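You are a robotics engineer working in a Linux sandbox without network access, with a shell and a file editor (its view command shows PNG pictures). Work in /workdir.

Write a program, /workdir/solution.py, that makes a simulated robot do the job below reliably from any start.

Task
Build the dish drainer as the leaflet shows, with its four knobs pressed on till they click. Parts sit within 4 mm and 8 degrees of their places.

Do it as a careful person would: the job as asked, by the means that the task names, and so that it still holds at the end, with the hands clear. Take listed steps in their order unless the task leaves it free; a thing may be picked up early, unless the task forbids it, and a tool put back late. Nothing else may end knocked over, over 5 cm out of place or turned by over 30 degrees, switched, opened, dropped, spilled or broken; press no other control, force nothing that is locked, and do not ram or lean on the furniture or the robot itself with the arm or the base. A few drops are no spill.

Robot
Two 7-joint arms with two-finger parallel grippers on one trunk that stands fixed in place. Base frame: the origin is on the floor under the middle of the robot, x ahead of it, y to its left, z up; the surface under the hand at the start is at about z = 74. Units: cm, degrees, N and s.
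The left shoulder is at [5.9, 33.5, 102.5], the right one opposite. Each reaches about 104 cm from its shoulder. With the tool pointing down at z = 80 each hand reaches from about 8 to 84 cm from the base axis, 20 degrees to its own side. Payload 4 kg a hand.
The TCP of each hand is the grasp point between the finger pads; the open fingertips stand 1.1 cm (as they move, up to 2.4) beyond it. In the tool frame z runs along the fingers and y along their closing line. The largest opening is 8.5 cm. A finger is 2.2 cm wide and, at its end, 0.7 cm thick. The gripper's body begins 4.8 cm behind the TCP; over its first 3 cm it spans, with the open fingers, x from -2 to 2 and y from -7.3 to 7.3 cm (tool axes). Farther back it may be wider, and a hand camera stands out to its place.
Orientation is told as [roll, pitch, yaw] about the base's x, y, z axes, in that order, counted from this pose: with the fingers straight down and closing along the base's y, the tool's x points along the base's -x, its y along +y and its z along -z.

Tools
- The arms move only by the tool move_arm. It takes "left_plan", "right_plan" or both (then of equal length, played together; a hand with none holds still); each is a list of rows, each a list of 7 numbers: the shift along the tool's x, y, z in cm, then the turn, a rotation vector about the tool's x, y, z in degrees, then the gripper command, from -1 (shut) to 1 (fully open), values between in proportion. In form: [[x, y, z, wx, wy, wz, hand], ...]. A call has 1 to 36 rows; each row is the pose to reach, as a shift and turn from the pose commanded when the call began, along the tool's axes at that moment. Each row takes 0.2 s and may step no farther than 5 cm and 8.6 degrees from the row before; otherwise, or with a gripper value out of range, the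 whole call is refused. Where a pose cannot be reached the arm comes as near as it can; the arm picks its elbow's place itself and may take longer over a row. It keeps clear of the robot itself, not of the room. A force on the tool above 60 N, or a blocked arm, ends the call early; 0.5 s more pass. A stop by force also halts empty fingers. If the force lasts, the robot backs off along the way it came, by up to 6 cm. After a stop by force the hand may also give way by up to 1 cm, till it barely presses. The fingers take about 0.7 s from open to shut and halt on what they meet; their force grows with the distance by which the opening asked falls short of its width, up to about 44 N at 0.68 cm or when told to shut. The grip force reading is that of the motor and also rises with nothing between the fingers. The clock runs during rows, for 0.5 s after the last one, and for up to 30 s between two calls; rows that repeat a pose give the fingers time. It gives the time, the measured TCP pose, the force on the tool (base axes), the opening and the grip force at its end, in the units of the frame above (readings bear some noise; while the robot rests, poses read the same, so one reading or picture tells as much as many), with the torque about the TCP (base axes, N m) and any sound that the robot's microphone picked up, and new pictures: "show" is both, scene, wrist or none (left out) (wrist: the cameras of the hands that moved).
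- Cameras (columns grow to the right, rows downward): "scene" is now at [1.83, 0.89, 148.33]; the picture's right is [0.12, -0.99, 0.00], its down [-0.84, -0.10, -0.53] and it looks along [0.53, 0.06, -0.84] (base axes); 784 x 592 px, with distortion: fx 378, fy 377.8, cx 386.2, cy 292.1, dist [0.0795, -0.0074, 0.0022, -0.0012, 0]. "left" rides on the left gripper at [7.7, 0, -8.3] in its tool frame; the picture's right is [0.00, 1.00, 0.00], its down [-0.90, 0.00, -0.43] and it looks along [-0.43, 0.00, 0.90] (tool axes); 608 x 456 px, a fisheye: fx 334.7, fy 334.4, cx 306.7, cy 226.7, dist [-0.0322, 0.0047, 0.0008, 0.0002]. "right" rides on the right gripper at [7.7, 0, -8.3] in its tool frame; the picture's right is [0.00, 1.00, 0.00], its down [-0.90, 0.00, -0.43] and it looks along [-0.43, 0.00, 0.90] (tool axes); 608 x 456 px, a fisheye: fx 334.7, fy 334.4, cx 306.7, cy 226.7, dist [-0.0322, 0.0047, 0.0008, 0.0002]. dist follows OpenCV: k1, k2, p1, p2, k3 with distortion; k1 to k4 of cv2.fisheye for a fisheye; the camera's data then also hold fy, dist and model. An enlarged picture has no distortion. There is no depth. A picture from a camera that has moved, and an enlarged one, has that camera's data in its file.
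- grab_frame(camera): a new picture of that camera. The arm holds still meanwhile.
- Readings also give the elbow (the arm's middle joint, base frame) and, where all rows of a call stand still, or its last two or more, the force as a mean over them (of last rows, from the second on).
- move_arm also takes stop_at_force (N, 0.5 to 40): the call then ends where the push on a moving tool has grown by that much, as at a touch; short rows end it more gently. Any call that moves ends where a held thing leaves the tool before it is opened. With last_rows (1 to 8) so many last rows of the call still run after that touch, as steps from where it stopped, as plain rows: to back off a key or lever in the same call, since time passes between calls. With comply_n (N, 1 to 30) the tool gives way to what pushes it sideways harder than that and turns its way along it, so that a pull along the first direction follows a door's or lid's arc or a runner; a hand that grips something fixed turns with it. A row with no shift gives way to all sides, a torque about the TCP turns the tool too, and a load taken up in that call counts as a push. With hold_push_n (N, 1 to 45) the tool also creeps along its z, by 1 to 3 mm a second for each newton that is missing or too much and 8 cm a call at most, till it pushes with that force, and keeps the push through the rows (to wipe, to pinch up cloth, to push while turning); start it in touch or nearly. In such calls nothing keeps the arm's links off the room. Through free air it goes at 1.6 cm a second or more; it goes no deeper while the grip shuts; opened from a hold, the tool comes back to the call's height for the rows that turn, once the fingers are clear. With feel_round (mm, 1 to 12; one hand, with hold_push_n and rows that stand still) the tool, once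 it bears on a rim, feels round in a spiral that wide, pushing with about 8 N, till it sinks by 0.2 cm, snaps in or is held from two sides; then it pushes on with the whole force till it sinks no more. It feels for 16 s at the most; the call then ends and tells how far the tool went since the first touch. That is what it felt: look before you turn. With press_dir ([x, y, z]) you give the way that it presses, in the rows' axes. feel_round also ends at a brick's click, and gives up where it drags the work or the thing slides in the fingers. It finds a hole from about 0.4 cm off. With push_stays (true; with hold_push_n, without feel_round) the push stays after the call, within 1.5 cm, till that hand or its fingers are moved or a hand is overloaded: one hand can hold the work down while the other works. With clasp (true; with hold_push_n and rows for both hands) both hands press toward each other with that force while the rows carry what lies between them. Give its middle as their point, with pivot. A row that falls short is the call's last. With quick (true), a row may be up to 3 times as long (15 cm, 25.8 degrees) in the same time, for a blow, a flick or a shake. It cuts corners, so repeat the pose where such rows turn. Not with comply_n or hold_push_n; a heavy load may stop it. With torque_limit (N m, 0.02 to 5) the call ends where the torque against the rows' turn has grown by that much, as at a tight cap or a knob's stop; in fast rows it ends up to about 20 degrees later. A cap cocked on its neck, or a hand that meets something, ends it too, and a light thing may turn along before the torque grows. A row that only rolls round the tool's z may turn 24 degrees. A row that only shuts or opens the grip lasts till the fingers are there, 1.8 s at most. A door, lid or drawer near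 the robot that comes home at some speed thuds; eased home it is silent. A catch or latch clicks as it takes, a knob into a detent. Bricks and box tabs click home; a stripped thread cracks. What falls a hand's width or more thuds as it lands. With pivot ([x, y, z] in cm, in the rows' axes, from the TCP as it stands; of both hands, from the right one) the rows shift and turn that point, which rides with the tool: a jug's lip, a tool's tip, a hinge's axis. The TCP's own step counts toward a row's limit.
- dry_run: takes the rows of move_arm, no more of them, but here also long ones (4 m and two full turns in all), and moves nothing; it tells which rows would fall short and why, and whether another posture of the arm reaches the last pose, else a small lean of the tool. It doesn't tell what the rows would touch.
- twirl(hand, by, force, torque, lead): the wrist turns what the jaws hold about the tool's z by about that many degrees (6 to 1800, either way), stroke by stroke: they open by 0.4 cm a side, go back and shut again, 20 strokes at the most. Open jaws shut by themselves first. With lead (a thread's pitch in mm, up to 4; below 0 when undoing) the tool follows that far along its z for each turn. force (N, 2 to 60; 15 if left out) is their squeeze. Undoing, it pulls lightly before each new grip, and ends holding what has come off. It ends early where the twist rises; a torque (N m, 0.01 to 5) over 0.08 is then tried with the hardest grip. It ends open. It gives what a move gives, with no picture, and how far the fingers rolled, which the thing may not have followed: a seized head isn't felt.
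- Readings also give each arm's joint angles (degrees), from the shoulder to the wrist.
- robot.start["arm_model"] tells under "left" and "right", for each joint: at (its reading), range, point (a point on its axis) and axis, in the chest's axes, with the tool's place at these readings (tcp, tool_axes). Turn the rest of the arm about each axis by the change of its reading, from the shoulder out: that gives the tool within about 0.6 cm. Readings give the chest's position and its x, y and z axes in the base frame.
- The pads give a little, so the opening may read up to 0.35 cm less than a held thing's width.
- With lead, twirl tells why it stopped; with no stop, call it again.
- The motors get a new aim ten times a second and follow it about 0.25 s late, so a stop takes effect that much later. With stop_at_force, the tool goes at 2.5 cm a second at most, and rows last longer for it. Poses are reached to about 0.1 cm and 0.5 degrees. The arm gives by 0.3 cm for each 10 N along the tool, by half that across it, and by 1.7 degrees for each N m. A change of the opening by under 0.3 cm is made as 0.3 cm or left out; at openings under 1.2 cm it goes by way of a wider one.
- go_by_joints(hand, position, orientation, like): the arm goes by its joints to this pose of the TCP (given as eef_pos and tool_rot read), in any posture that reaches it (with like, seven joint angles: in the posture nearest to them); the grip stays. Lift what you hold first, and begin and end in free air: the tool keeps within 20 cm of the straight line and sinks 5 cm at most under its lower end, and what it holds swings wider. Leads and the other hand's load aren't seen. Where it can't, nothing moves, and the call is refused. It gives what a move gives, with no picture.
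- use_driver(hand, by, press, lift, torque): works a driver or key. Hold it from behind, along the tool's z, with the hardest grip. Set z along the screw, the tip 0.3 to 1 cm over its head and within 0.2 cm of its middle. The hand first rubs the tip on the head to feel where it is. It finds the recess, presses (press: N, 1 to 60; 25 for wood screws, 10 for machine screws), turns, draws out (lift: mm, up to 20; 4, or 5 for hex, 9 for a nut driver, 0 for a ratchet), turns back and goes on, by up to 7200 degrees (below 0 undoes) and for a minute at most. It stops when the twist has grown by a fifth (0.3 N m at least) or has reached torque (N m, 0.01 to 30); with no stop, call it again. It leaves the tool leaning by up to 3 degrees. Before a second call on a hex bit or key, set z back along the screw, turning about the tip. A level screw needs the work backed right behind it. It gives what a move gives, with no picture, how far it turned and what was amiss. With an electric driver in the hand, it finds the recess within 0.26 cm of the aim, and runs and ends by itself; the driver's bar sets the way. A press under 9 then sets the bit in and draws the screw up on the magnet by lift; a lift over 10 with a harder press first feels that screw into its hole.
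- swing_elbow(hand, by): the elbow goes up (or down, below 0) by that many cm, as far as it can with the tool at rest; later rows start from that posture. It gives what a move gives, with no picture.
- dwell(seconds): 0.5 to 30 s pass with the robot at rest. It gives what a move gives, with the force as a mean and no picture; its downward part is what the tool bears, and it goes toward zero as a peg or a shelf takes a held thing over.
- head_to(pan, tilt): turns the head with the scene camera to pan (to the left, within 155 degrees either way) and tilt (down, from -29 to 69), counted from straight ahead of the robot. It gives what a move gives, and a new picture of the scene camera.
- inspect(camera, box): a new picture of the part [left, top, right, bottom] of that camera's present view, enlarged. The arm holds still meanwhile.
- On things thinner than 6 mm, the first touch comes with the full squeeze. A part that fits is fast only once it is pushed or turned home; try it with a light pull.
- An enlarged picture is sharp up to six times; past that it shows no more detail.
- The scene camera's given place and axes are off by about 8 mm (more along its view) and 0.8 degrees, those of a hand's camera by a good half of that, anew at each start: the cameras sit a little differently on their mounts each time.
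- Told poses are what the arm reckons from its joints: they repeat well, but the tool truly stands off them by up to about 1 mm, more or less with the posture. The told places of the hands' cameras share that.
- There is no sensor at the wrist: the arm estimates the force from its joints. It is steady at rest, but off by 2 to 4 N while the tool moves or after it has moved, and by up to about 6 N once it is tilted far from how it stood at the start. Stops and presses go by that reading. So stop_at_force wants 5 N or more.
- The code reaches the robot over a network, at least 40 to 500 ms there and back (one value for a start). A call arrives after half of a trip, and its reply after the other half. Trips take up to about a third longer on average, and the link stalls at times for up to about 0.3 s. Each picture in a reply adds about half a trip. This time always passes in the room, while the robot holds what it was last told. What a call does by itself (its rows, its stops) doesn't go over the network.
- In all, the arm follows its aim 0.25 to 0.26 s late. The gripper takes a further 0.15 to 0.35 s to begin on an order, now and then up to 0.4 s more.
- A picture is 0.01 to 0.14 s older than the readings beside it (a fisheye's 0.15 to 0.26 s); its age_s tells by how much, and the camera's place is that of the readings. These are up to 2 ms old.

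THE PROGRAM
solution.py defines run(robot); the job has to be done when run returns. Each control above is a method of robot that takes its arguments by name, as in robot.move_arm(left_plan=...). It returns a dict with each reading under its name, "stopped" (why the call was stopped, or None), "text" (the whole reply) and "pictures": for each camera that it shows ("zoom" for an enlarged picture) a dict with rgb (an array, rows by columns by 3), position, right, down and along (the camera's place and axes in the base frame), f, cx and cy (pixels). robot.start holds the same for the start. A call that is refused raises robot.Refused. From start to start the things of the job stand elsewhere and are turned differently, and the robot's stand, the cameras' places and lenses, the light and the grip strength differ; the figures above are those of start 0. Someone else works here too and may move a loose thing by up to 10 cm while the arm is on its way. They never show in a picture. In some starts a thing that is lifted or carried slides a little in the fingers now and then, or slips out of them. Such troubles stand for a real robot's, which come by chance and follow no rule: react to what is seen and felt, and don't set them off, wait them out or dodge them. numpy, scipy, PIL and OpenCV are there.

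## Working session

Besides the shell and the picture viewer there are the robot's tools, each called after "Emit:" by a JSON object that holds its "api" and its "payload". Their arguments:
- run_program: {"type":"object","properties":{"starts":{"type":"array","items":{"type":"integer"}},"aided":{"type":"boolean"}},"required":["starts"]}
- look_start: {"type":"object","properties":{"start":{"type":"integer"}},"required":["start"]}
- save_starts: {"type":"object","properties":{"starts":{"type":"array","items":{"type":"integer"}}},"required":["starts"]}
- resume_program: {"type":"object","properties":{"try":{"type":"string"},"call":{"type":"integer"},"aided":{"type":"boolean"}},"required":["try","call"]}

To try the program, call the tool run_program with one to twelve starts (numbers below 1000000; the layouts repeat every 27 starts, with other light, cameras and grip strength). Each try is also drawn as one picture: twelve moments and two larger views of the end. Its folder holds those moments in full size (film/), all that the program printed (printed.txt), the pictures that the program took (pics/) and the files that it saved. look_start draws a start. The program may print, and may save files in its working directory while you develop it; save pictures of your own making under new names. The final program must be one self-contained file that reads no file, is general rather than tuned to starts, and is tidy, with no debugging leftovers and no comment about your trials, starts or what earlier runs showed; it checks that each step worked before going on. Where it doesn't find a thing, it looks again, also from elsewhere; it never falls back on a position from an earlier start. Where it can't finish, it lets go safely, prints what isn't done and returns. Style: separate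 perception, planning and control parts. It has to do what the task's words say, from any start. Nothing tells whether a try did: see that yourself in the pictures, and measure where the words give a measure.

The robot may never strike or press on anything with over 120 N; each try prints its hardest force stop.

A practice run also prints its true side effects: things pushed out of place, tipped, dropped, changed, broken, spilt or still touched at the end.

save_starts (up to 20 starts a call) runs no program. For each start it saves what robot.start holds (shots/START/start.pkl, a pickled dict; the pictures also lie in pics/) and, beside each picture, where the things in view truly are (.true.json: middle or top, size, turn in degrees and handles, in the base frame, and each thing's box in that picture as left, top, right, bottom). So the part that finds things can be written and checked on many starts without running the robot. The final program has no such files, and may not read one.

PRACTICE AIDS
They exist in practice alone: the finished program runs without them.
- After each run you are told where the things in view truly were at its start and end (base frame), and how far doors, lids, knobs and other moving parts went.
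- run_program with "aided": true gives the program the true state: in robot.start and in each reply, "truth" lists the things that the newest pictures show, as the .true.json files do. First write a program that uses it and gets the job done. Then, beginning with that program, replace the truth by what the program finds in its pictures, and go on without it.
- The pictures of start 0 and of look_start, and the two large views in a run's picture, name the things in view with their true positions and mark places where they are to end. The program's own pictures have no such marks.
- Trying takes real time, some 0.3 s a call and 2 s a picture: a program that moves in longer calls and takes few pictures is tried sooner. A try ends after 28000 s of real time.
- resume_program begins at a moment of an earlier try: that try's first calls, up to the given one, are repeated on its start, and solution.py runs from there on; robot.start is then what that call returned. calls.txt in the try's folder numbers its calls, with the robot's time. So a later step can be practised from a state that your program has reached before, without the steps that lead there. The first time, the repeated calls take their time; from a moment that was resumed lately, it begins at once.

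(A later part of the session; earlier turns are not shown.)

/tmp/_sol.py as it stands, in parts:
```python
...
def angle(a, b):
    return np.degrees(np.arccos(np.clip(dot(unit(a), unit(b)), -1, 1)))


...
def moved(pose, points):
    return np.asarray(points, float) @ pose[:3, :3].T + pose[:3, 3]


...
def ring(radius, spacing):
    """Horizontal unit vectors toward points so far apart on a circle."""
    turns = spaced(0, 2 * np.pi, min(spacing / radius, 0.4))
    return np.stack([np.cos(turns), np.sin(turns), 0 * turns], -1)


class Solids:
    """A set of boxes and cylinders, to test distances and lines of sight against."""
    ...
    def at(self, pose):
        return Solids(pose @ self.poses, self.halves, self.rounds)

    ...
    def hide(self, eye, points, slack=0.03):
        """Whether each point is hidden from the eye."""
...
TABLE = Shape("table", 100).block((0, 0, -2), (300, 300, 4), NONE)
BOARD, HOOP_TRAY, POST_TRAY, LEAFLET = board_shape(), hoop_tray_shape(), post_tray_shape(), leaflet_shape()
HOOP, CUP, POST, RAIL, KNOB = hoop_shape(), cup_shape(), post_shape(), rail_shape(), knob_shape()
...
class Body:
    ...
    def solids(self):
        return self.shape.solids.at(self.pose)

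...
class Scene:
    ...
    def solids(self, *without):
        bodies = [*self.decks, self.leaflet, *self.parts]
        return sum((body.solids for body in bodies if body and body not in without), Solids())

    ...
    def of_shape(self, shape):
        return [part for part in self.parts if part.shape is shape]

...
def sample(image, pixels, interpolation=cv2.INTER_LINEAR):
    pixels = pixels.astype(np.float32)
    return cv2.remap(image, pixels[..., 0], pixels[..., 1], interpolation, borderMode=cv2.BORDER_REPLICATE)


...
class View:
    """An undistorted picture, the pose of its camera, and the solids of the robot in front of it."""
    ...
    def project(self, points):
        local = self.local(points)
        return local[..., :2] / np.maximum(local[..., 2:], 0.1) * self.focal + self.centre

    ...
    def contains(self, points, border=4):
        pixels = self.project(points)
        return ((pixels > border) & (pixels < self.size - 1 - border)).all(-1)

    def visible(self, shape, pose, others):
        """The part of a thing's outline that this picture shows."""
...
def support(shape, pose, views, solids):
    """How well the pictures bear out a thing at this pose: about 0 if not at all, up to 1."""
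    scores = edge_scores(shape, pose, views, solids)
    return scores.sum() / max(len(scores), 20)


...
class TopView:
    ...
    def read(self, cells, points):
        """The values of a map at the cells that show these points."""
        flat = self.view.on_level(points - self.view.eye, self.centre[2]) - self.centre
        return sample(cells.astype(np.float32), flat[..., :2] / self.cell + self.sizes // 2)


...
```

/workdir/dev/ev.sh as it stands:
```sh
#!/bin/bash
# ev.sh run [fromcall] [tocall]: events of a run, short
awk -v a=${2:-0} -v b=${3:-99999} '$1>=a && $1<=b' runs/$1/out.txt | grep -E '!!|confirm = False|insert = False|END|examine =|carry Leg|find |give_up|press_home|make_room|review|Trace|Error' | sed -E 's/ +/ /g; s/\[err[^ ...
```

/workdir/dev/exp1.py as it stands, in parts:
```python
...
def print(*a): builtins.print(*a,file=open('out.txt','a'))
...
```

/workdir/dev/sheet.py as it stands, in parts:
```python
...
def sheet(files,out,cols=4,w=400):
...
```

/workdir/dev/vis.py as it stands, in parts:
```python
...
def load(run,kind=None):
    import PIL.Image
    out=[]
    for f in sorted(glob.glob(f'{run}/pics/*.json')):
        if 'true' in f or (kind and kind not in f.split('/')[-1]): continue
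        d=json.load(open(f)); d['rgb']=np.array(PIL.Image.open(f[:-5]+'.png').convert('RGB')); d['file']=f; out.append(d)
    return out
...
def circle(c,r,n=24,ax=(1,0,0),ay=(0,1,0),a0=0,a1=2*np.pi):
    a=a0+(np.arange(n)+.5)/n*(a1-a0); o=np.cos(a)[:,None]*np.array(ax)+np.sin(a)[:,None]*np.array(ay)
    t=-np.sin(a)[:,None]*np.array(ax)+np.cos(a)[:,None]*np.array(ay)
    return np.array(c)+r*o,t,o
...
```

```bash
cd /workdir; for s in 13 0; do dev/ev.sh 017_start$s; grep -E 'find_swing|>' runs/017_start$s/out.txt | cut -c1-260 | head -20; done; grep -E "carry|confirm|measure|insert|take" runs/017_start0/out.txt | cut -c1-260 | sed -n '20,70p'
```

```text
 77 106 carry Leg(hoop [31.53 19.97 79.23]  placed right grip 0 tilt 0/0 -> [41.24 -2.95 75.61] d1.4 cost 4.6)
 99 133 carry Leg(hoop [31.61 24.47 79.23]  placed right grip 0 tilt 0/0 -> [41.03 0.24 75.61] d1.4 cost 4.7)
 121 159 carry Leg(hoop [31.7 28.97 79.23]  placed right grip 0 tilt 0/0 -> [40.82 3.43 75.61] d1.4 cost 4.7)
 143 189 carry Leg(hoop [31.78 33.46 79.23]  placed left grip 3 tilt 15/15 -> [40.6 6.63 75.61] d1.4 cost 5.0)
 167 224 carry Leg(hoop [31.86 37.96 79.23]  placed left grip 3 tilt 15/15 -> [40.38 9.82 75.61] d1.4 cost 5.0)
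 189 257 carry Leg(cup [47.17 27.56 79.32]  left grip 0 tilt 0/0 -> [45.32 -9.99 75.61] d1.0 cost 4.8)
 196 270 examine = cup [47.06 27.57 79.46] 
 199 276 carry Leg(cup [47.06 27.57 79.46]  left grip 0 tilt 0/0 -> [45.31 -9.99 75.61] d1.0 cost 4.8)
 203 281 confirm = False cup [47.06 27.57 79.46]  cup [-0.1 -0.25 -0. 0.02 -0.01 -0. ] sup 0.02 seen 1.9
 203 281 carry !! Mishap the cup is not where it was
 208 289 carry Leg(cup [40.43 30.81 79.2 ]  left grip 0 tilt 1/0 -> [45.32 -9.99 75.61] d1.0 cost 4.8)
 217 303 examine = cup [40.25 30.77 79.46] 
 220 309 carry Leg(cup [40.25 30.77 79.46]  left grip 0 tilt 0/0 -> [45.31 -9.99 75.61] d1.0 cost 4.8)
 245 348 carry Leg(cup [36.73 48.19 78.22]  left grip 0 tilt 0/0 -> [ 38.13 -10.47 75.61] d1.0 cost 5.2)
 252 363 examine = cup [36.64 48.21 78.26] 
 254 366 carry Leg(cup [36.64 48.21 78.26]  left grip 0 tilt 0/0 -> [ 38.13 -10.47 75.61] d1.0 cost 5.2)
 279 412 END [('hoop', [0.4, 0.3]), ('hoop', [0.3, 0.6])]
  39    51  find_swing = from [116. -26. 147.  86. -11.  88. -56.] to [  49.   42.  -21.   63.   26.   95. -129.] stages 3
  77   106   carry Leg(hoop [31.53 19.97 79.23] tilt 0.0 [err [ 0.03 -0.03 -0.07] t0] placed right grip 0 tilt 0/0 -> [41.24 -2.95 75.61] d1.4 cost 4.6)
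  99   133   carry Leg(hoop [31.61 24.47 79.23] tilt 0.0 [err [ 0.01 -0.03 -0.07] t0] placed right grip 0 tilt 0/0 -> [41.03  0.24 75.61] d1.4 cost 4.7)
 121   159   carry Leg(hoop [31.7  28.97 79.23] tilt 0.0 [err [-0.   -0.03 -0.07] t0] placed right grip 0 tilt 0/0 -> [40.82  3.43 75.61] d1.4 cost 4.7)
 143   189   carry Leg(hoop [31.78 33.46 79.23] tilt 0.0 [err [-0.02 -0.04 -0.07] t0] placed left grip 3 tilt 15/15 -> [40.6   6.63 75.61] d1.4 cost 5.0)
 160   215       > move_arm {'stop_at_force': 8} [41.02, 6.69, 84.61] [-0.3, 0.5, 0.9] ["stopped in row 10 (left hand): the force on the tool changed by as much as was asked; the commanded pose now lies on the row's line, as far along as the tool got"]
 167   224   carry Leg(hoop [31.86 37.96 79.23] tilt 0.0 [err [-0.04 -0.04 -0.07] t0] placed left grip 3 tilt 15/15 -> [40.38  9.82 75.61] d1.4 cost 5.0)
 182   249       > move_arm {'stop_at_force': 8} [40.73, 9.83, 84.59] [-0.2, 0.6, 1.4] ["stopped in row 10 (left hand): the force on the tool changed by as much as was asked; the commanded pose now lies on the row's line, as far along as the tool got"]
 189   257   carry Leg(cup [47.17 27.56 79.32] tilt 0.1 [err [ 0.07  0.06 -0.08] t0] left grip 0 tilt 0/0 -> [45.32 -9.99 75.61] d1.0 cost 4.8)
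 199   276   carry Leg(cup [47.06 27.57 79.46] tilt 0.0 [err [-0.04  0.07  0.06] t0] left grip 0 tilt 0/0 -> [45.31 -9.99 75.61] d1.0 cost 4.8)
 208   289   carry Leg(cup [40.43 30.81 79.2 ] tilt 0.6 [err [ 0.13  0.01 -0.2 ] t0] left grip 0 tilt 1/0 -> [45.32 -9.99 75.61] d1.0 cost 4.8)
 220   309   carry Leg(cup [40.25 30.77 79.46] tilt 0.0 [err [-0.05 -0.03  0.06] t0] left grip 0 tilt 0/0 -> [45.31 -9.99 75.61] d1.0 cost 4.8)
 245   348   carry Leg(cup [36.73 48.19 78.22] tilt 0.3 [err [ 0.03 -0.01  0.02] t0] left grip 0 tilt 0/0 -> [ 38.13 -10.47  75.61] d1.0 cost 5.2)
 254   366   carry Leg(cup [36.64 48.21 78.26] tilt 0.0 [err [-0.06  0.01  0.06] t0] left grip 0 tilt 0/0 -> [ 38.13 -10.47  75.61] d1.0 cost 5.2)
 271   399       > move_arm {'stop_at_force': 8} [38.14, -10.49, 82.97] [0.2, 0.5, 0.5] ["stopped in row 8 (left hand): the force on the tool changed by as much as was asked; the commanded pose now lies on the row's line, as far along as the tool got"]
 71 104 carry Leg(hoop [45.89 32.31 79.17]  placed left grip 0 tilt 0/0 -> [54.87 8.79 75.55] d1.4 cost 4.6)
 93 132 carry Leg(hoop [45.94 36.81 79.17]  placed left grip 0 tilt 0/0 -> [54.98 11.98 75.55] d1.4 cost 4.6)
 115 159 carry Leg(hoop [45.99 41.31 79.17]  placed left grip 0 tilt 0/0 -> [55.09 15.18 75.55] d1.4 cost 4.6)
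 137 190 carry Leg(hoop [46.04 45.81 79.17]  placed left grip 0 tilt 0/0 -> [55.21 18.38 75.55] d1.4 cost 4.6)
 159 225 carry Leg(hoop [46.09 50.31 79.17]  placed left grip 0 tilt 0/0 -> [55.34 21.58 75.55] d1.4 cost 4.6)
 181 259 carry Leg(cup [62.72 46.1 78.77]  left grip 0 tilt 0/0 -> [58.2 1.36 75.55] d1.0 cost 4.9)
 188 272 examine = cup [62.31 45.75 79.4 ] 
 191 277 carry Leg(cup [62.31 45.75 79.4 ]  left grip 0 tilt 0/0 -> [58.19 1.36 75.55] d1.0 cost 4.9)
 214 315 carry Leg(cup [71. 34.61 76.67] tilt 89.4  left grip 6 tilt 46/45 -> [50.99 1.62 75.55] d1.0 cost 8.2)
 224 332 examine = cup [71.02 34.61 76.75] tilt 90.0 
 226 336 carry Leg(cup [71.02 34.61 76.75] tilt 90.0  left grip 6 tilt 47/45 -> [50.99 1.63 75.55] d1.0 cost 8.2)
 230 343 confirm = False cup [71.02 34.61 76.75] tilt 90.0  cup [ 0.07 0.03 -0.05 -0.04 0.29 0.06] sup 0.48 seen 1.0
 230 343 carry !! Mishap the cup is not where it was
 232 346 carry Leg(cup [71.02 34.61 76.75] tilt 90.0  left grip 6 tilt 47/45 -> [50.99 1.63 75.55] d1.0 cost 8.2)
 241 363 examine = cup [71.05 34.64 76.72] tilt 90.0 
 243 367 carry Leg(cup [71.05 34.64 76.72] tilt 90.0  left grip 6 tilt 47/45 -> [50.99 1.63 75.55] d1.0 cost 8.2)
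 247 375 confirm = False cup [71.05 34.64 76.72] tilt 90.0  cup [ 0.07 0.01 -0.04 -0.04 0.29 0.18] sup 0.47 seen 1.0
 247 375 carry !! Mishap the cup is not where it was
 249 378 carry Leg(cup [71.05 34.64 76.72] tilt 90.0  left grip 6 tilt 47/45 -> [50.99 1.63 75.55] d1.0 cost 8.2)
 258 393 examine = cup [70.93 34.6 76.74] tilt 90.0 
 260 397 carry Leg(cup [70.93 34.6 76.74] tilt 90.0  left grip 6 tilt 47/45 -> [50.99 1.63 75.55] d1.0 cost 8.2)
 287 458 confirm = False cup [51.11 1.54 79.77]  cup [ 0.14 0.02 0.43 0.13 0.88 -0.01] sup 0.37 seen 1.3
 289 461 carry Leg(cup [51.11 1.54 79.8 ]  left grip 0 tilt 0/0 -> [50.98 1.61 75.55] d1.0 cost 4.0)
 296 482 examine = cup [51.08 1.52 80.12] tilt 179.9 
 303 501 carry Leg(cup [51.08 1.52 80.12] tilt 179.9  left grip 11 tilt 45/47 -> [58.02 39.93 77.91] d0.0 cost 17.5)
 334 565 carry Leg(cup [58.03 44.15 77.94] tilt 90.0  left grip 5 tilt 45/45 -> [50.99 1.62 75.55] d1.0 cost 8.2)
 360 615 END [('hoop', [0.3, 0.5]), ('hoop', [0.3, 0.5]), ('hoop', [0.3, 0.4]), ('hoop', [0.4, 0.2])]
  71   104   carry Leg(hoop [45.89 32.31 79.17] tilt 0.0 [err [-0.01 -0.09 -0.13] t0] placed left grip 0 tilt 0/0 -> [54.87  8.79 75.55] d1.4 cost 4.6)
  93   132   carry Leg(hoop [45.94 36.81 79.17] tilt 0.0 [err [-0.06 -0.09 -0.13] t0] placed left grip 0 tilt 0/0 -> [54.98 11.98 75.55] d1.4 cost 4.6)
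 115   159   carry Leg(hoop [45.99 41.31 79.17] tilt 0.0 [err [-0.01 -0.09 -0.13] t0] placed left grip 0 tilt 0/0 -> [55.09 15.18 75.55] d1.4 cost 4.6)
 130   181       > move_arm {'stop_at_force': 8} [55.08, 15.18, 84.49] [1.1, 0.6, 2.2] ["stopped in row 10 (left hand): the force on the tool changed by as much as was asked; the commanded pose now lies on the row's line, as far along as the tool got"]
 137   190   carry Leg(hoop [46.04 45.81 79.17] tilt 0.0 [err [-0.06 -0.09 -0.13] t0] placed left grip 0 tilt 0/0 -> [55.21 18.38 75.55] d1.4 cost 4.6)
 152   215       > move_arm {'stop_at_force': 8} [55.34, 18.37, 84.61] [0.1, 0.3, 1.4] ["stopped in row 10 (left hand): the force on the tool changed by as much as was asked; the commanded pose now lies on the row's line, as far along as the tool got"]
 159   225   carry Leg(hoop [46.09 50.31 79.17] tilt 0.0 [err [-0.01 -0.09 -0.13] t0] placed left grip 0 tilt 0/0 -> [55.34 21.58 75.55] d1.4 cost 4.6)
 181   259   carry Leg(cup [62.72 46.1  78.77] tilt 0.2 [err [ 0.42  0.3  -0.63] t0] left grip 0 tilt 0/0 -> [58.2   1.36 75.55] d1.0 cost 4.9)
 191   277   carry Leg(cup [62.31 45.75 79.4 ] tilt 0.0 [err [ 0.01 -0.05  0.  ] t0] left grip 0 tilt 0/0 -> [58.19  1.36 75.55] d1.0 cost 4.9)
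 214   315   carry Leg(cup [71.   34.61 76.67] tilt 89.4 [err [ 0.1  -0.09 -0.13] t90] left grip 6 tilt 46/45 -> [50.99  1.62 75.55] d1.0 cost 8.2)
 218   322      find_swing = from [ -7.  31. -14.  96.  22.  34. -20.] to [ -9.  18. -18. 119.  86.  18.  34.] stages 2
 226   336   carry Leg(cup [71.02 34.61 76.75] tilt 90.0 [err [ 0.12 -0.09 -0.05] t90] left grip 6 tilt 47/45 -> [50.99  1.63 75.55] d1.0 cost 8.2)
 232   346   carry Leg(cup [71.02 34.61 76.75] tilt 90.0 [err [ 0.12 -0.09 -0.05] t90] left grip 6 tilt 47/45 -> [50.99  1.63 75.55] d1.0 cost 8.2)
 243   367   carry Leg(cup [71.05 34.64 76.72] tilt 90.0 [err [ 0.15 -0.06 -0.08] t90] left grip 6 tilt 47/45 -> [50.99  1.63 75.55] d1.0 cost 8.2)
 249   378   carry Leg(cup [71.05 34.64 76.72] tilt 90.0 [err [ 0.15 -0.06 -0.08] t90] left grip 6 tilt 47/45 -> [50.99  1.63 75.55] d1.0 cost 8.2)
 260   397   carry Leg(cup [70.93 34.6  76.74] tilt 90.0 [err [ 0.03 -0.1  -0.06] t90] left grip 6 tilt 47/45 -> [50.99  1.63 75.55] d1.0 cost 8.2)
 260   397    find_swing = from [-41.  60. -79. 124. 117.  70.  26.] to [ -1.  25. -20. 111.  85.  35. -87.] stages 3
 289   461   carry Leg(cup [51.11  1.54 79.8 ] tilt 0.0 [err [ 0.01 -0.06  0.  ] t180] left grip 0 tilt 0/0 -> [50.98  1.61 75.55] d1.0 cost 4.0)
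 303   501   carry Leg(cup [51.08  1.52 80.12] tilt 179.9 [err [-0.02 -0.08  0.32] t180] left grip 11 tilt 45/47 -> [58.02 39.93 77.91] d0.0 cost 17.5)
 334   565   carry Leg(cup [58.03 44.15 77.94] tilt 90.0 [err [ 0.03 -0.05 -0.06] t90] left grip 5 tilt 45/45 -> [50.99  1.62 75.55] d1.0 cost 8.2)
 137   190   carry Leg(hoop [46.04 45.81 79.17] tilt 0.0 [err [-0.06 -0.09 -0.13] t0] placed left grip 0 tilt 0/0 -> [55.21 18.38 75.55] d1.4 cost 4.6)
 141   195    confirm = True hoop [46.08 45.85 79.15] tilt 0.1 [err [-0.02 -0.05 -0.15] t0] placed hoop [ 0.04  0.04 -0.02 -0.05 -0.01 -0.01] sup 0.77 seen 1.6
 145   201    take = width 0.96
 150   210    measure_in_hand = hoop [55.31 18.34 82.1 ] tilt 0.5 [err [ 0.01 -0.06 -0.2 ] t0] hoop [ 0.04  0.03  0.02 -0.59 -0.37  0.03] sup 0.74 seen 1.7 | board [ 0.08 -0.05  0.03  0.    0.    0.01] sup 0.56 seen 1.3
 152   215    insert = True off [ 0.06  0.05 -0.08] click False
 156   220    confirm = True hoop [55.52 18.43 79.37] tilt 0.2 [err [ 0.22 -0.07 -0.33] t0] placed hoop [ 0.16  0.06 -0.15 -0.1   0.21 -0.09] sup 0.82 seen 1.5
 159   225   carry Leg(hoop [46.09 50.31 79.17] tilt 0.0 [err [-0.01 -0.09 -0.13] t0] placed left grip 0 tilt 0/0 -> [55.34 21.58 75.55] d1.4 cost 4.6)
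 163   230    confirm = True hoop [46.12 50.35 79.16] tilt 0.1 [err [ 0.02 -0.05 -0.14] t0] placed hoop [ 0.04  0.04 -0.01 -0.05 -0.01 -0.02] sup 0.86 seen 1.6
 167   237    take = width 0.96
 172   246    measure_in_hand = hoop [55.3  21.46 82.16] tilt 0.8 [err [ 0.   -0.14 -0.14] t1] hoop [ 0.    0.01  0.03 -0.05  0.25  0.18] sup 0.81 seen 1.8 | board [ 0.06 -0.05  0.03  0.    0.    0.  ] sup 0.46 seen 1.1
 174   250    insert = True off [ 0.02  0.02 -0.1 ] click False
 178   255    confirm = True hoop [55.49 21.56 79.41] tilt 0.4 [err [ 0.09 -0.04 -0.29] t0] placed hoop [ 0.07  0.   -0.1   0.38 -0.26  0.12] sup 0.78 seen 1.5
 181   259   carry Leg(cup [62.72 46.1  78.77] tilt 0.2 [err [ 0.42  0.3  -0.63] t0] left grip 0 tilt 0/0 -> [58.2   1.36 75.55] d1.0 cost 4.9)
 191   277   carry Leg(cup [62.31 45.75 79.4 ] tilt 0.0 [err [ 0.01 -0.05  0.  ] t0] left grip 0 tilt 0/0 -> [58.19  1.36 75.55] d1.0 cost 4.9)
 195   281    confirm = True cup [62.29 45.75 79.34] tilt 0.0 [err [-0.01 -0.05 -0.06] t0] cup [-0.02 -0.01 -0.06  0.04 -0.03 -0.25] sup 0.95 seen 2.0
 199   287    confirm = True cup [62.28 45.79 79.34] tilt 0.2 [err [-0.02 -0.01 -0.06] t0] cup [-0.01  0.05 -0.    0.12 -0.06  0.  ] sup 0.93 seen 1.6
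 201   291    take = width 5.56
 206   301    measure_in_hand = cup [58.17  1.31 82.19] tilt 0.6 [err [-0.03 -0.09 -0.11] t1] cup [ 0.03  0.03 -0.06 -0.18 -0.05 -0.  ] sup 0.77 seen 2.2 | board [ 0.08  0.   -0.01  0.    0.   -0.04] sup 0.53 seen 1.0
 208   306    insert = True off [-0.02  0.   -0.04] click False
 212   312    confirm = True cup [58.29  1.4  79.63] tilt 0.1 [err [-0.01  0.   -0.17] t0] placed cup [ 0.04  0.04 -0.12 -0.22  0.07 -0.15] sup 0.90 seen 1.6
 214   315   carry Leg(cup [71.   34.61 76.67] tilt 89.4 [err [ 0.1  -0.09 -0.13] t90] left grip 6 tilt 46/45 -> [50.99  1.62 75.55] d1.0 cost 8.2)
 226   336   carry Leg(cup [71.02 34.61 76.75] tilt 90.0 [err [ 0.12 -0.09 -0.05] t90] left grip 6 tilt 47/45 -> [50.99  1.63 75.55] d1.0 cost 8.2)
 230   343    confirm = False cup [71.02 34.61 76.75] tilt 90.0 [err [ 0.12 -0.09 -0.05] t90] cup [ 0.07  0.03 -0.05 -0.04  0.29  0.06] sup 0.48 seen 1.0
 230   343   carry !! Mishap the cup is not where it was
 232   346   carry Leg(cup [71.02 34.61 76.75] tilt 90.0 [err [ 0.12 -0.09 -0.05] t90] left grip 6 tilt 47/45 -> [50.99  1.63 75.55] d1.0 cost 8.2)
 243   367   carry Leg(cup [71.05 34.64 76.72] tilt 90.0 [err [ 0.15 -0.06 -0.08] t90] left grip 6 tilt 47/45 -> [50.99  1.63 75.55] d1.0 cost 8.2)
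 247   375    confirm = False cup [71.05 34.64 76.72] tilt 90.0 [err [ 0.15 -0.06 -0.08] t90] cup [ 0.07  0.01 -0.04 -0.04  0.29  0.18] sup 0.47 seen 1.0
 247   375   carry !! Mishap the cup is not where it was
 249   378   carry Leg(cup [71.05 34.64 76.72] tilt 90.0 [err [ 0.15 -0.06 -0.08] t90] left grip 6 tilt 47/45 -> [50.99  1.63 75.55] d1.0 cost 8.2)
 260   397   carry Leg(cup [70.93 34.6  76.74] tilt 90.0 [err [ 0.03 -0.1  -0.06] t90] left grip 6 tilt 47/45 -> [50.99  1.63 75.55] d1.0 cost 8.2)
 268   413    confirm = True cup [71.1  34.61 76.7 ] tilt 89.7 [err [ 0.2  -0.09 -0.1 ] t90] cup [ 0.16  0.01 -0.03 -0.05  0.31  0.15] sup 0.50 seen 1.0
 272   420    confirm = True cup [71.06 34.64 76.71] tilt 89.6 [err [ 0.16 -0.06 -0.09] t90] cup [-0.04  0.03  0.   -0.01  0.04  0.01] sup 0.86 seen 0.8
 274   425    take = width 5.56
 281   445    measure_in_hand = cup [50.89  1.73 81.93] tilt 0.3 [err [-0.11 -0.07 -0.17] t179] cup [ 0.05  0.01 -0.1  -0.11  0.48  0.11] sup 0.51 seen 1.8 | board [ 0.05 -0.02  0.05  0.    0.    0.05] sup 0.59 seen 0.6
 283   452    insert = True off [ 0.06 -0.06 -0.08] click False
 287   458    confirm = False cup [51.11  1.54 79.77] tilt 0.3 [err [ 0.01 -0.06 -0.03] t180] cup [ 0.14  0.02  0.43  0.13  0.88 -0.01] sup 0.37 seen 1.3
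 289   461   carry Leg(cup [51.11  1.54 79.8 ] tilt 0.0 [err [ 0.01 -0.06  0.  ] t180] left grip 0 tilt 0/0 -> [50.98  1.61 75.55] d1.0 cost 4.0)
 303   501   carry Leg(cup [51.08  1.52 80.12] tilt 179.9 [err [-0.02 -0.08  0.32] t180] left grip 11 tilt 45/47 -> [58.02 39.93 77.91] d0.0 cost 17.5)
 311   518    confirm = True cup [51.26  1.52 80.12] tilt 179.9 [err [ 0.16 -0.08  0.32] t180] cup [ 0.17 -0.    0.    0.01 -0.01  0.  ] sup 0.76 seen 0.4
 315   524    confirm = True cup [51.29  1.58 80.12] tilt 179.9 [err [ 0.19 -0.02  0.32] t180] cup [ 0.03  0.06 -0.    0.14  0.04 -0.  ] sup 0.54 seen 0.6
 317   530    take = width 5.56
 326   551    measure_in_hand = cup [58.08 44.42 79.11] tilt 89.8 [err [-0.02  0.02 -0.19] t90] cup [ 0.24  0.    0.19  0.08  0.18 -0.08] sup 0.75 seen 1.2
 328   556    insert = True off [ 0.1   0.04 -0.06] click False
 332   562    confirm = True cup [58.03 44.15 77.95] tilt 90.5 [err [ 0.03 -0.05 -0.05] t90] cup [-0.09 -0.07  0.1  -0.74 -0.   -0.01] sup 0.97 seen 0.8
 334   565   carry Leg(cup [58.03 44.15 77.94] tilt 90.0 [err [ 0.03 -0.05 -0.06] t90] left grip 5 tilt 45/45 -> [50.99  1.62 75.55] d1.0 cost 8.2)
 341   578    confirm = True cup [58.09 44.06 77.98] tilt 90.1 [err [ 0.09 -0.14 -0.02] t90] cup [ 0.06 -0.09  0.04 -0.1   0.   -0.27] sup 0.95 seen 1.5
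 345   584    confirm = True cup [58.03 44.07 77.95] tilt 90.2 [err [ 0.03 -0.13 -0.05] t90] cup [-0.05  0.01 -0.03 -0.1   0.    0.01] sup 0.93 seen 1.6
 347   589    take = width 5.56
 352   600    measure_in_hand = cup [50.96  1.67 81.93] tilt 1.1 [err [ 0.06 -0.03 -0.17] t1] cup [ 0.01 -0.01  0.01  0.05  1.09  0.05] sup 0.92 seen 1.5 | board [ 0.07 -0.05 -0.01  0.    0.    0.13] sup 0.45 seen 0.6
 354   606    insert = True off [ 0.04  0.03 -0.07] click False
 358   611    confirm = True cup [51.05  1.58 79.65] tilt 0.4 [err [-0.05 -0.02 -0.15] t0] placed cup [-0.07 -0.   -0.07 -0.54  0.64  0.01] sup 0.83 seen 0.9
```

```bash
cd /workdir; awk '$1>=214 && $1<=260' runs/017_start0/out.txt | cut -c1-330; ls runs/017_start0/d | grep jpg | tr '\n' ' '; cat dev/sheet.py
```

```text
 214   315   carry Leg(cup [71.   34.61 76.67] tilt 89.4 [err [ 0.1  -0.09 -0.13] t90] left grip 6 tilt 46/45 -> [50.99  1.62 75.55] d1.0 cost 8.2)
 214   315    examine cup [71.   34.61 76.67] tilt 89.4 [err [ 0.1  -0.09 -0.13] t90]
 214   315     sight cup [71.   34.61 76.67]
 218   321      locate = cup 3 views [217, 218] S([75.07 35.16 76.94] up [1.   0.08 0.02] sup 0.74 ev 105 seen 2.0) S([75.17 35.21 77.02] up [ 1.   -0.03 -0.06] sup 0.74 ev 100 seen 2.0) S([66.59 33.96 76.84] up [ 0.99 -0.16  0.02] sup 0.88 ev 100 seen 1.4)
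 218   322      find_swing = from [ -7.  31. -14.  96.  22.  34. -20.] to [ -9.  18. -18. 119.  86.  18.  34.] stages 2
 224   332     sight = S([75.22 35.23 76.75] up [0.99 0.11 0.  ] sup 0.71 ev 155 seen 3.2)
 224   332    examine = cup [71.02 34.61 76.75] tilt 90.0 [err [ 0.12 -0.09 -0.05] t90]
 226   336   carry Leg(cup [71.02 34.61 76.75] tilt 90.0 [err [ 0.12 -0.09 -0.05] t90] left grip 6 tilt 47/45 -> [50.99  1.63 75.55] d1.0 cost 8.2)
 230   343    confirm = False cup [71.02 34.61 76.75] tilt 90.0 [err [ 0.12 -0.09 -0.05] t90] cup [ 0.07  0.03 -0.05 -0.04  0.29  0.06] sup 0.48 seen 1.0
 230   343   carry !! Mishap the cup is not where it was
 232   346   carry Leg(cup [71.02 34.61 76.75] tilt 90.0 [err [ 0.12 -0.09 -0.05] t90] left grip 6 tilt 47/45 -> [50.99  1.63 75.55] d1.0 cost 8.2)
 232   346    examine cup [71.02 34.61 76.75] tilt 90.0 [err [ 0.12 -0.09 -0.05] t90]
 232   346     sight cup [71.02 34.61 76.75]
 236   353      locate = cup 3 views [235, 236] S([75.07 35.15 76.96] up [1.   0.08 0.02] sup 0.73 ev 101 seen 2.0) S([75.16 35.19 77.07] up [ 1.   -0.01 -0.06] sup 0.74 ev 101 seen 2.0) S([75.06 35.19 76.97] up [ 0.99 -0.11  0.01] sup 0.73 ev 101 seen 2.0)
 241   363     sight = S([75.26 35.26 76.72] up [1.   0.02 0.  ] sup 0.70 ev 150 seen 3.3)
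 241   363    examine = cup [71.05 34.64 76.72] tilt 90.0 [err [ 0.15 -0.06 -0.08] t90]
 243   367   carry Leg(cup [71.05 34.64 76.72] tilt 90.0 [err [ 0.15 -0.06 -0.08] t90] left grip 6 tilt 47/45 -> [50.99  1.63 75.55] d1.0 cost 8.2)
 247   375    confirm = False cup [71.05 34.64 76.72] tilt 90.0 [err [ 0.15 -0.06 -0.08] t90] cup [ 0.07  0.01 -0.04 -0.04  0.29  0.18] sup 0.47 seen 1.0
 247   375   carry !! Mishap the cup is not where it was
 249   378   carry Leg(cup [71.05 34.64 76.72] tilt 90.0 [err [ 0.15 -0.06 -0.08] t90] left grip 6 tilt 47/45 -> [50.99  1.63 75.55] d1.0 cost 8.2)
 249   378    examine cup [71.05 34.64 76.72] tilt 90.0 [err [ 0.15 -0.06 -0.08] t90]
 249   378     sight cup [71.05 34.64 76.72]
 253   385      locate = cup 3 views [252, 253] S([75.05 35.15 76.96] up [1.   0.02 0.02] sup 0.73 ev 102 seen 2.0) S([66.56 33.95 76.98] up [ 1.    0.04 -0.  ] sup 0.87 ev 99 seen 1.4) S([66.55 33.92 76.95] up [ 0.99 -0.13  0.01] sup 0.87 ev 98 seen 1.4)
 258   393     sight = S([75.14 35.22 76.74] up [-0.96 -0.28  0.  ] sup 0.65 ev 131 seen 3.2)
 258   393    examine = cup [70.93 34.6  76.74] tilt 90.0 [err [ 0.03 -0.1  -0.06] t90]
 260   397   carry Leg(cup [70.93 34.6  76.74] tilt 90.0 [err [ 0.03 -0.1  -0.06] t90] left grip 6 tilt 47/45 -> [50.99  1.63 75.55] d1.0 cost 8.2)
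 260   397    find_swing = from [-41.  60. -79. 124. 117.  70.  26.] to [ -1.  25. -20. 111.  85.  35. -87.] stages 3
v104.jpg v105.jpg v106.jpg v111.jpg v112.jpg v113.jpg v114.jpg v115.jpg v118.jpg v119.jpg v126.jpg v127.jpg v128.jpg v133.jpg v134.jpg v135.jpg v136.jpg v137.jpg v14.jpg v140.jpg v141.jpg v148.jpg v149.jpg v15.jpg v150.jpg v155.jpg v156.jpg v157.jpg v158.jpg v159.jpg v16.jpg v162.jpg v163.jpg v170.jpg v171.jpg v172.jpg v177.jpg v178.jpg v179.jpg v180.jpg v181.jpg v184.jpg v185.jpg v188.jpg v189.jpg v19.jpg v190.jpg v191.jpg v194.jpg v195.jpg v198.jpg v199.jpg v204.jpg v205.jpg v206.jpg v211.jpg v212.jpg v213.jpg v214.jpg v217.jpg v218.jpg v22.jpg v224.jpg v225.jpg v226.jpg v229.jpg v230.jpg v231.jpg v232.jpg v235.jpg v236.jpg v241.jpg v242.jpg v243.jpg v246.jpg v247.jpg v248.jpg v249.jpg v25.jpg v252.jpg v253.jpg v258.jpg v259.jpg v260.jpg v267.jpg v268.jpg v271.jpg v272.jpg v279.jpg v28.jpg v280.jpg v281.jpg v286.jpg v287.jpg v288.jpg v289.jpg v292.jpg v293.jpg v296.jpg v297.jpg v298.jpg v303.jpg v31.jpg v310.jpg v311.jpg v314.jpg v315.jpg v324.jpg v325.jpg v326.jpg v331.jpg v332.jpg v333.jpg v334.jpg v340.jpg v341.jpg v344.jpg v345.jpg v350.jpg v351.jpg v352.jpg v357.jpg v358.jpg v40.jpg v43.jpg v46.jpg v49.jpg v52.jpg v59.jpg v60.jpg v61.jpg v62.jpg v63.jpg v64.jpg v65.jpg v66.jpg v67.jpg v68.jpg v69.jpg v70.jpg v71.jpg v74.jpg v75.jpg v82.jpg v83.jpg v84.jpg v89.jpg v90.jpg v91.jpg v92.jpg v93.jpg v96.jpg v97.jpg import sys,cv2,numpy as np,os
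def sheet(files,out,cols=4,w=400):
    ims=[]
    for f in files:
        im=cv2.imread(f) if isinstance(f,str) else f
        s=w/max(im.shape[:2]); im=cv2.resize(im,None,fx=s,fy=s,interpolation=cv2.INTER_AREA)
        ims.append((im,f))
    H=max(i.shape[0] for i,_ in ims); out_=[]
    for im,f in ims:
        c=np.zeros((H,w,3),np.uint8); c[:im.shape[0],:im.shape[1]]=im
        if isinstance(f,str): cv2.putText(c,os.path.basename(f)[:-4][-28:],(4,14),0,.45,(0,255,255),1)
        out_.append(c)
    while len(out_)%cols: out_.append(np.zeros_like(out_[0]))
    cv2.imwrite(out,np.vstack([np.hstack(out_[i:i+cols]) for i in range(0,len(out_),cols)]))
if __name__=='__main__': sheet(sys.argv[4:],sys.argv[1],int(sys.argv[2]),int(sys.argv[3]))
```

```bash
cd /workdir; cat >> dev/lib.py <<'E'
SHAPES={s.name:s for s in (TABLE,BOARD,HOOP_TRAY,POST_TRAY,LEAFLET,HOOP,CUP,POST,RAIL,KNOB)}
class Upk(pickle.Unpickler):
    def persistent_load(s,p): return SHAPES[p[1]] if p[0]=='shape' else None if p[0]=='tap' else globals()[p[1]]
def ldp(run,name): return Upk(open(f'/workdir/runs/{run}/d/{name}.pkl','rb')).load()
def ldv(run,n):
    d=ldp(run,f'v{n}'); d['pic']['rgb']=cv2.imread(f'/workdir/runs/{run}/d/v{n}.jpg')[...,::-1].copy()
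    v=View(d['pic'],d['pose'],d['S'],d['white']); v.n,v.cam,v.truth,v.parts,v.rgb=n,d['cam'],d['truth'],d['parts'],d['pic']['rgb']; return v
def ov(v,items=(),solids=None):
    im=v.rgb[...,::-1].copy()
    for k,(s,p) in enumerate(items):
        o=v.visible(s,p,sum((a.solids.at(b) for j,(a,b) in enumerate(items) if j!=k),solids or Solids()))
        for u,c in zip(v.project(o.points),o.cues): cv2.circle(im,tuple(np.round(u).astype(int).tolist()),1,[(0,0,255),(255,0,255),(255,255,0),(0,255,255)][c[0]],-1)
    cv2.putText(im,f'{v.n} {v.cam}',(5,25),0,.8,(0,255,255),2); return im
def out(ims,cols=3,w=400):
    import os
    if os.path.exists('/workdir/dev/o.png'): os.remove('/workdir/dev/o.png')
    sheet(ims,'/workdir/dev/o.png',cols,w)
E
cat > /tmp/a.py <<'E'
exec(open('/workdir/dev/lib.py').read())
r='017_start0'; j=ldp(r,'s224'); cup=[c for c in j.scene.of_shape(CUP) if not c.place][0]
out([ov(ldv(r,n),[(CUP,cup.pose)]) for n in (217,218,224,229,230,258)])
E
python /tmp/a.py
```

```text
(no output)
```

View /workdir/dev/o.png

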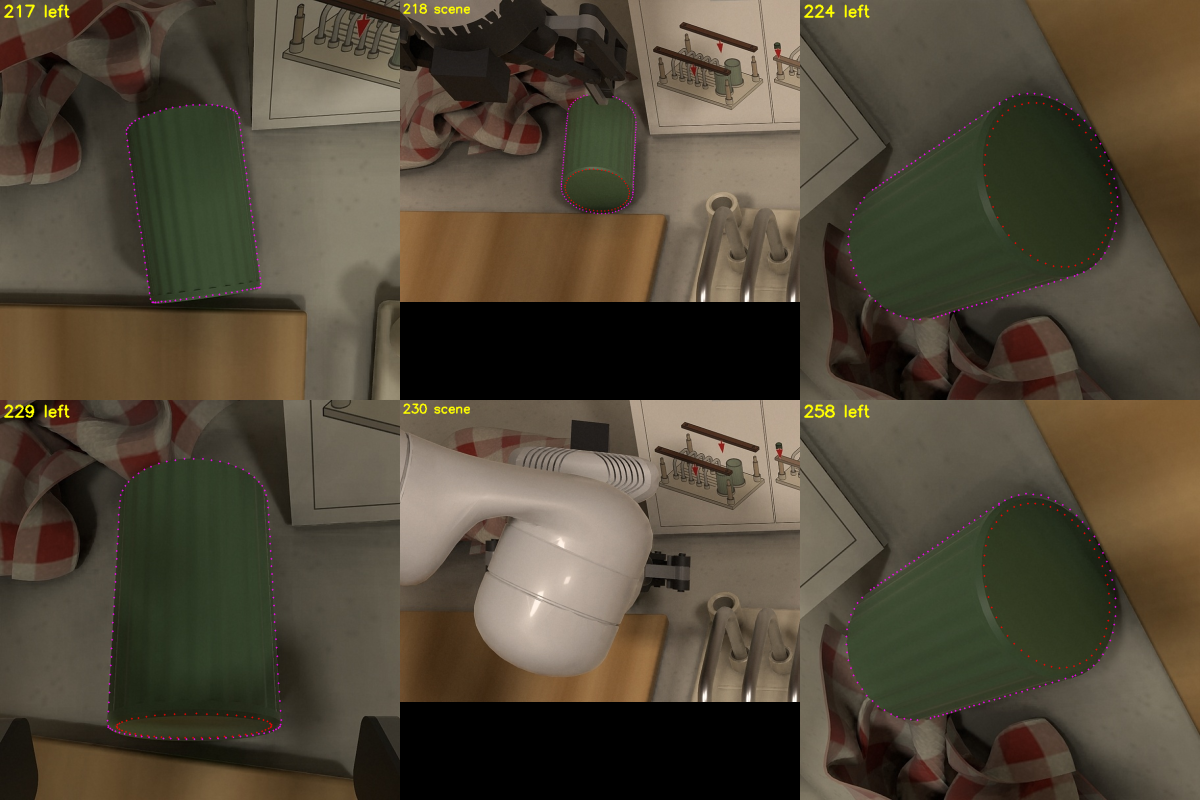

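```bash
cd /workdir; cat > /tmp/a.py <<'E'
exec(open('/workdir/dev/lib.py').read())
r='017_start0'
out([ov(ldv(r,n)) for n in (184,188,185,292,296,293,331,340)],4,330)
E
python /tmp/a.py
```

```text
(no output)
```

View /workdir/dev/o.png

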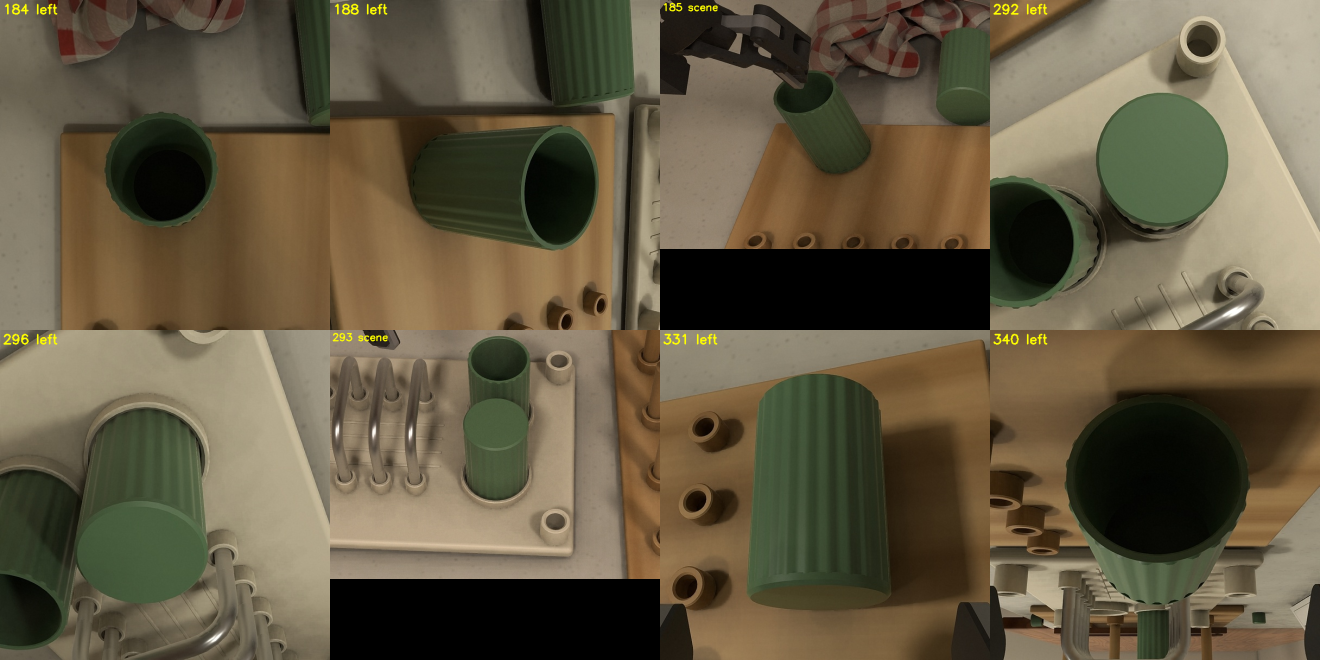

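```bash
cd /workdir; cat > /tmp/a.py <<'E'
exec(open('/workdir/dev/lib.py').read())
import os,re
res=collections.defaultdict(list)
for r in sorted(glob.glob('/workdir/runs/01[347]_*')):
    r=os.path.basename(r)
    ns=sorted(int(re.findall(r'v(\d+)',f)[-1]) for f in glob.glob(f'/workdir/runs/{r}/d/v*.pkl'))[:330]
    for n in ns[::2]:
        d=ldp(r,f'v{n}'); v=None
        for s,p in d['parts']:
            if s not in (CUP,KNOB): continue
            eye=d['pose'][:3,3]
            H,inner,band=(8.5,1.2,2.62) if s is CUP else (1.8,.25,.75)
            for z,f in ((H,1),(0,-1)):
                c=moved(p,z*Z); a=angle(f*p[:3,2],eye-c)
                if a>75: continue
                loc=(c-eye)@d['pose'][:3,:3]; px=loc[:2]/loc[2]*d['pic']['f']+(d['pic']['cx'],d['pic']['cy'])
                if loc[2]<0 or (px<20).any() or (px>700).any() or d['pic']['f']/loc[2]<8: continue
                v=v or ldv(r,n)
                others=sum((a_.solids.at(b) for a_,b in d['parts'] if b is not p),Solids())
                pts=np.stack([moved(p,k*ring(1,.1)+z*Z) for k in (inner,band)])
                if not v.contains(pts).all() or (others+v.robot_solids).hide(eye,pts.reshape(-1,3)).mean()>.2: continue
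                if support(s,p,[v],others)<.55: continue
                sh=np.median(sample(v.smooth,v.project(pts))[...,0],axis=1)
                res[s.name,f].append((sh[1]-sh[0],a,r,n,v.cam))
for k,l in res.items():
    c=np.array([x[0] for x in l]); print(k,len(c),np.percentile(c,[0,2,10,50,90,98,100]))
    l.sort(); print('  low',[(round(float(x[0]),2),int(x[1]),*x[2:]) for x in l[:5]]); print('  high',[(round(float(x[0]),2),int(x[1]),*x[2:]) for x in l[-5:]])
E
OMP_NUM_THREADS=1 python /tmp/a.py
```

```text
('knob', 1) 454 [-0.195 -0.066 -0.012  0.001  0.015  0.183  0.87 ]
  low [(-0.19, 37, '014_start10', 566, 'right'), (-0.16, 39, '014_start21', 591, 'right'), (-0.15, 39, '014_start21', 636, 'right'), (-0.12, 39, '014_start15', 474, 'right'), (-0.11, 37, '014_start10', 426, 'right')]
  high [(0.83, 28, '014_start15', 190, 'scene'), (0.85, 28, '014_start15', 184, 'scene'), (0.86, 28, '014_start15', 214, 'scene'), (0.86, 28, '014_start15', 46, 'scene'), (0.87, 28, '014_start15', 224, 'scene')]
('cup', 1) 651 [-0.014  0.462  0.518  0.58   0.778  1.389  1.805]
  low [(-0.01, 46, '017_start0', 218, 'scene'), (0.01, 47, '017_start0', 253, 'scene'), (0.01, 46, '014_start0', 193, 'scene'), (0.02, 46, '017_start0', 241, 'left'), (0.06, 47, '014_start0', 358, 'scene')]
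  high [(1.54, 28, '014_start8', 172, 'left'), (1.55, 18, '014_start15', 370, 'right'), (1.57, 27, '013_start3', 171, 'left'), (1.58, 28, '014_start15', 173, 'left'), (1.81, 27, '014_start21', 174, 'right')]
('knob', -1) 56 [-0.069 -0.041 -0.003  0.667  0.96   0.983  1.174]
  low [(-0.07, 51, '014_start11', 335, 'scene'), (-0.04, 51, '014_start11', 460, 'scene'), (-0.02, 50, '014_start8', 62, 'scene'), (-0.02, 54, '014_start8', 311, 'scene'), (-0.02, 51, '014_start11', 456, 'scene')]
  high [(0.96, 28, '014_start15', 418, 'scene'), (0.98, 28, '014_start15', 344, 'scene'), (0.98, 28, '014_start15', 459, 'scene'), (0.98, 28, '014_start15', 342, 'scene'), (1.17, 57, '014_start1', 321, 'right')]
('cup', -1) 4 [-0.012 -0.012 -0.011  0.017  0.045  0.045  0.045]
  low [(-0.01, 37, '017_start0', 297, 'scene'), (-0.01, 37, '017_start0', 303, 'scene'), (0.04, 64, '014_start10', 199, 'scene'), (0.05, 64, '014_start10', 195, 'scene')]
  high [(-0.01, 37, '017_start0', 297, 'scene'), (-0.01, 37, '017_start0', 303, 'scene'), (0.04, 64, '014_start10', 199, 'scene'), (0.05, 64, '014_start10', 195, 'scene')]
```

```bash
cd /workdir; ls runs; grep -l -i "left the tool" runs/*/*.txt | head -20; W=170 dev/ev.sh 014_start1 300 | tail -32
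```

```text
002_start1
004_start0
005_start0
006_start0
007_start0
008_start0
009_start0
010_start30
011_start31
011_start32
011_start35
011_start36
011_start38
011_start42
012_start43
012_start44
012_start45
012_start48
012_start52
012_start53
012_start54
012_start55
012_start60
012_start64
012_start67
012_start68
013_start2
013_start3
014_start0
014_start1
014_start10
014_start11
014_start13
014_start15
014_start21
014_start8
015_start5
016_start1
017_start0
017_start13
runs/012_start45/out.txt
runs/012_start48/out.txt
runs/012_start60/out.txt
runs/012_start67/out.txt
runs/012_start68/out.txt
 347 766 carry Leg(rail [ 39.85 -26.12 76.48]  placed left grip 1 tilt 0/0 -> [50.55 9.02 83.38] d2.2 cost 5.2)
 349 768 carry !! Mishap the arm does not reach there
 351 771 carry Leg(rail [ 39.85 -26.12 76.48]  placed left grip 2 tilt 0/0 -> [50.55 9.02 83.38] d2.2 cost 5.3)
 352 772 carry !! Mishap the arm does not reach there
 354 775 carry Leg(rail [ 39.85 -26.12 76.48]  placed right grip 1 tilt 0/0 -> [50.55 9.02 83.38] d2.2 cost 5.3)
 355 777 carry !! Mishap the arm does not reach there
 357 779 carry Leg(rail [ 39.85 -26.12 76.48]  placed right grip 1 tilt 0/0 -> [50.55 9.02 83.38] d2.2 cost 5.3)
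 359 782 carry !! Mishap the arm does not reach there
 361 784 carry Leg(rail [ 39.85 -26.12 76.48]  placed left grip 0 tilt 0/0 -> [50.55 9.02 83.38] d2.2 cost 5.3)
 383 827 carry Leg(rail [ 39.88 -31.92 76.48]  placed right grip 0 tilt 0/0 -> [32.15 8.99 83.38] d2.2 cost 4.9)
 406 910 carry Leg(knob [20.06 -4.25 74.56] tilt 5.1  left grip 24 tilt 5/0 -> [22.5 5. 73.98] d0.0 cost 14.7)
 413 949 examine = knob [19.95 -4.18 74.88] 
 418 961 carry Leg(knob [19.95 -4.18 74.88]  left grip 0 tilt 0/0 -> [50.53 22.82 84.38] d1.2 cost 4.8)
 419 963 carry !! Mishap the arm does not reach there
 421 967 carry Leg(knob [19.95 -4.18 74.88]  left grip 0 tilt 0/0 -> [50.53 22.82 84.38] d1.2 cost 4.8)
 422 969 carry !! Mishap the arm does not reach there
 424 973 carry Leg(knob [19.95 -4.18 74.88]  left grip 0 tilt 0/0 -> [50.53 22.82 84.38] d1.2 cost 4.9)
 452 1072 carry Leg(knob [ 43.69 -19.73 75.71] tilt 3.8  right grip 24 tilt 4/0 -> [ 39.83 -19.22 75.18] d0.0 cost 14.8)
 458 1110 examine = knob [ 43.49 -19.66 76.08] 
 462 1120 carry Leg(knob [ 43.49 -19.66 76.08]  right grip 0 tilt 0/0 -> [32.13 22.79 84.38] d1.2 cost 4.9)
 490 1199 carry Leg(knob [ 36.26 -37.54 74.72] tilt 78.8  right grip 35 tilt 11/0 -> [ 43.77 -31.21 76.26] d0.0 cost 23.2)
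 496 1224 examine = knob [ 36.2 -37.59 74.88] 
 500 1231 carry Leg(knob [ 36.2 -37.59 74.88]  right grip 0 tilt 0/0 -> [50.57 -4.78 84.38] d1.2 cost 5.1)
 528 1294 carry Leg(knob [29.33 -8.21 75.07] tilt 90.0  right grip 33 tilt 45/0 -> [ 39.19 -18.58 76.26] d0.0 cost 28.2)
 529 1302 carry !! Mishap the arm does not reach there
 531 1319 carry Leg(knob [29.33 -8.21 75.07] tilt 90.0  left grip 33 tilt 45/0 -> [ 34.74 -22.24 76.26] d0.0 cost 29.8)
 532 1327 carry !! Mishap the arm does not reach there
 534 1346 carry Leg(knob [29.33 -8.21 75.07] tilt 90.0  left grip 37 tilt 45/0 -> [ 27.2 -22.9 76.26] d0.0 cost 30.7)
 535 1356 carry !! Mishap the arm does not reach there
 537 1363 make_room
 537 1363 make_room !! Stuck no hand can bring a knob to its place
 537 1363 END [('hoop', [0.3, 1.2]), ('post', [0.3, 0.7])]
```

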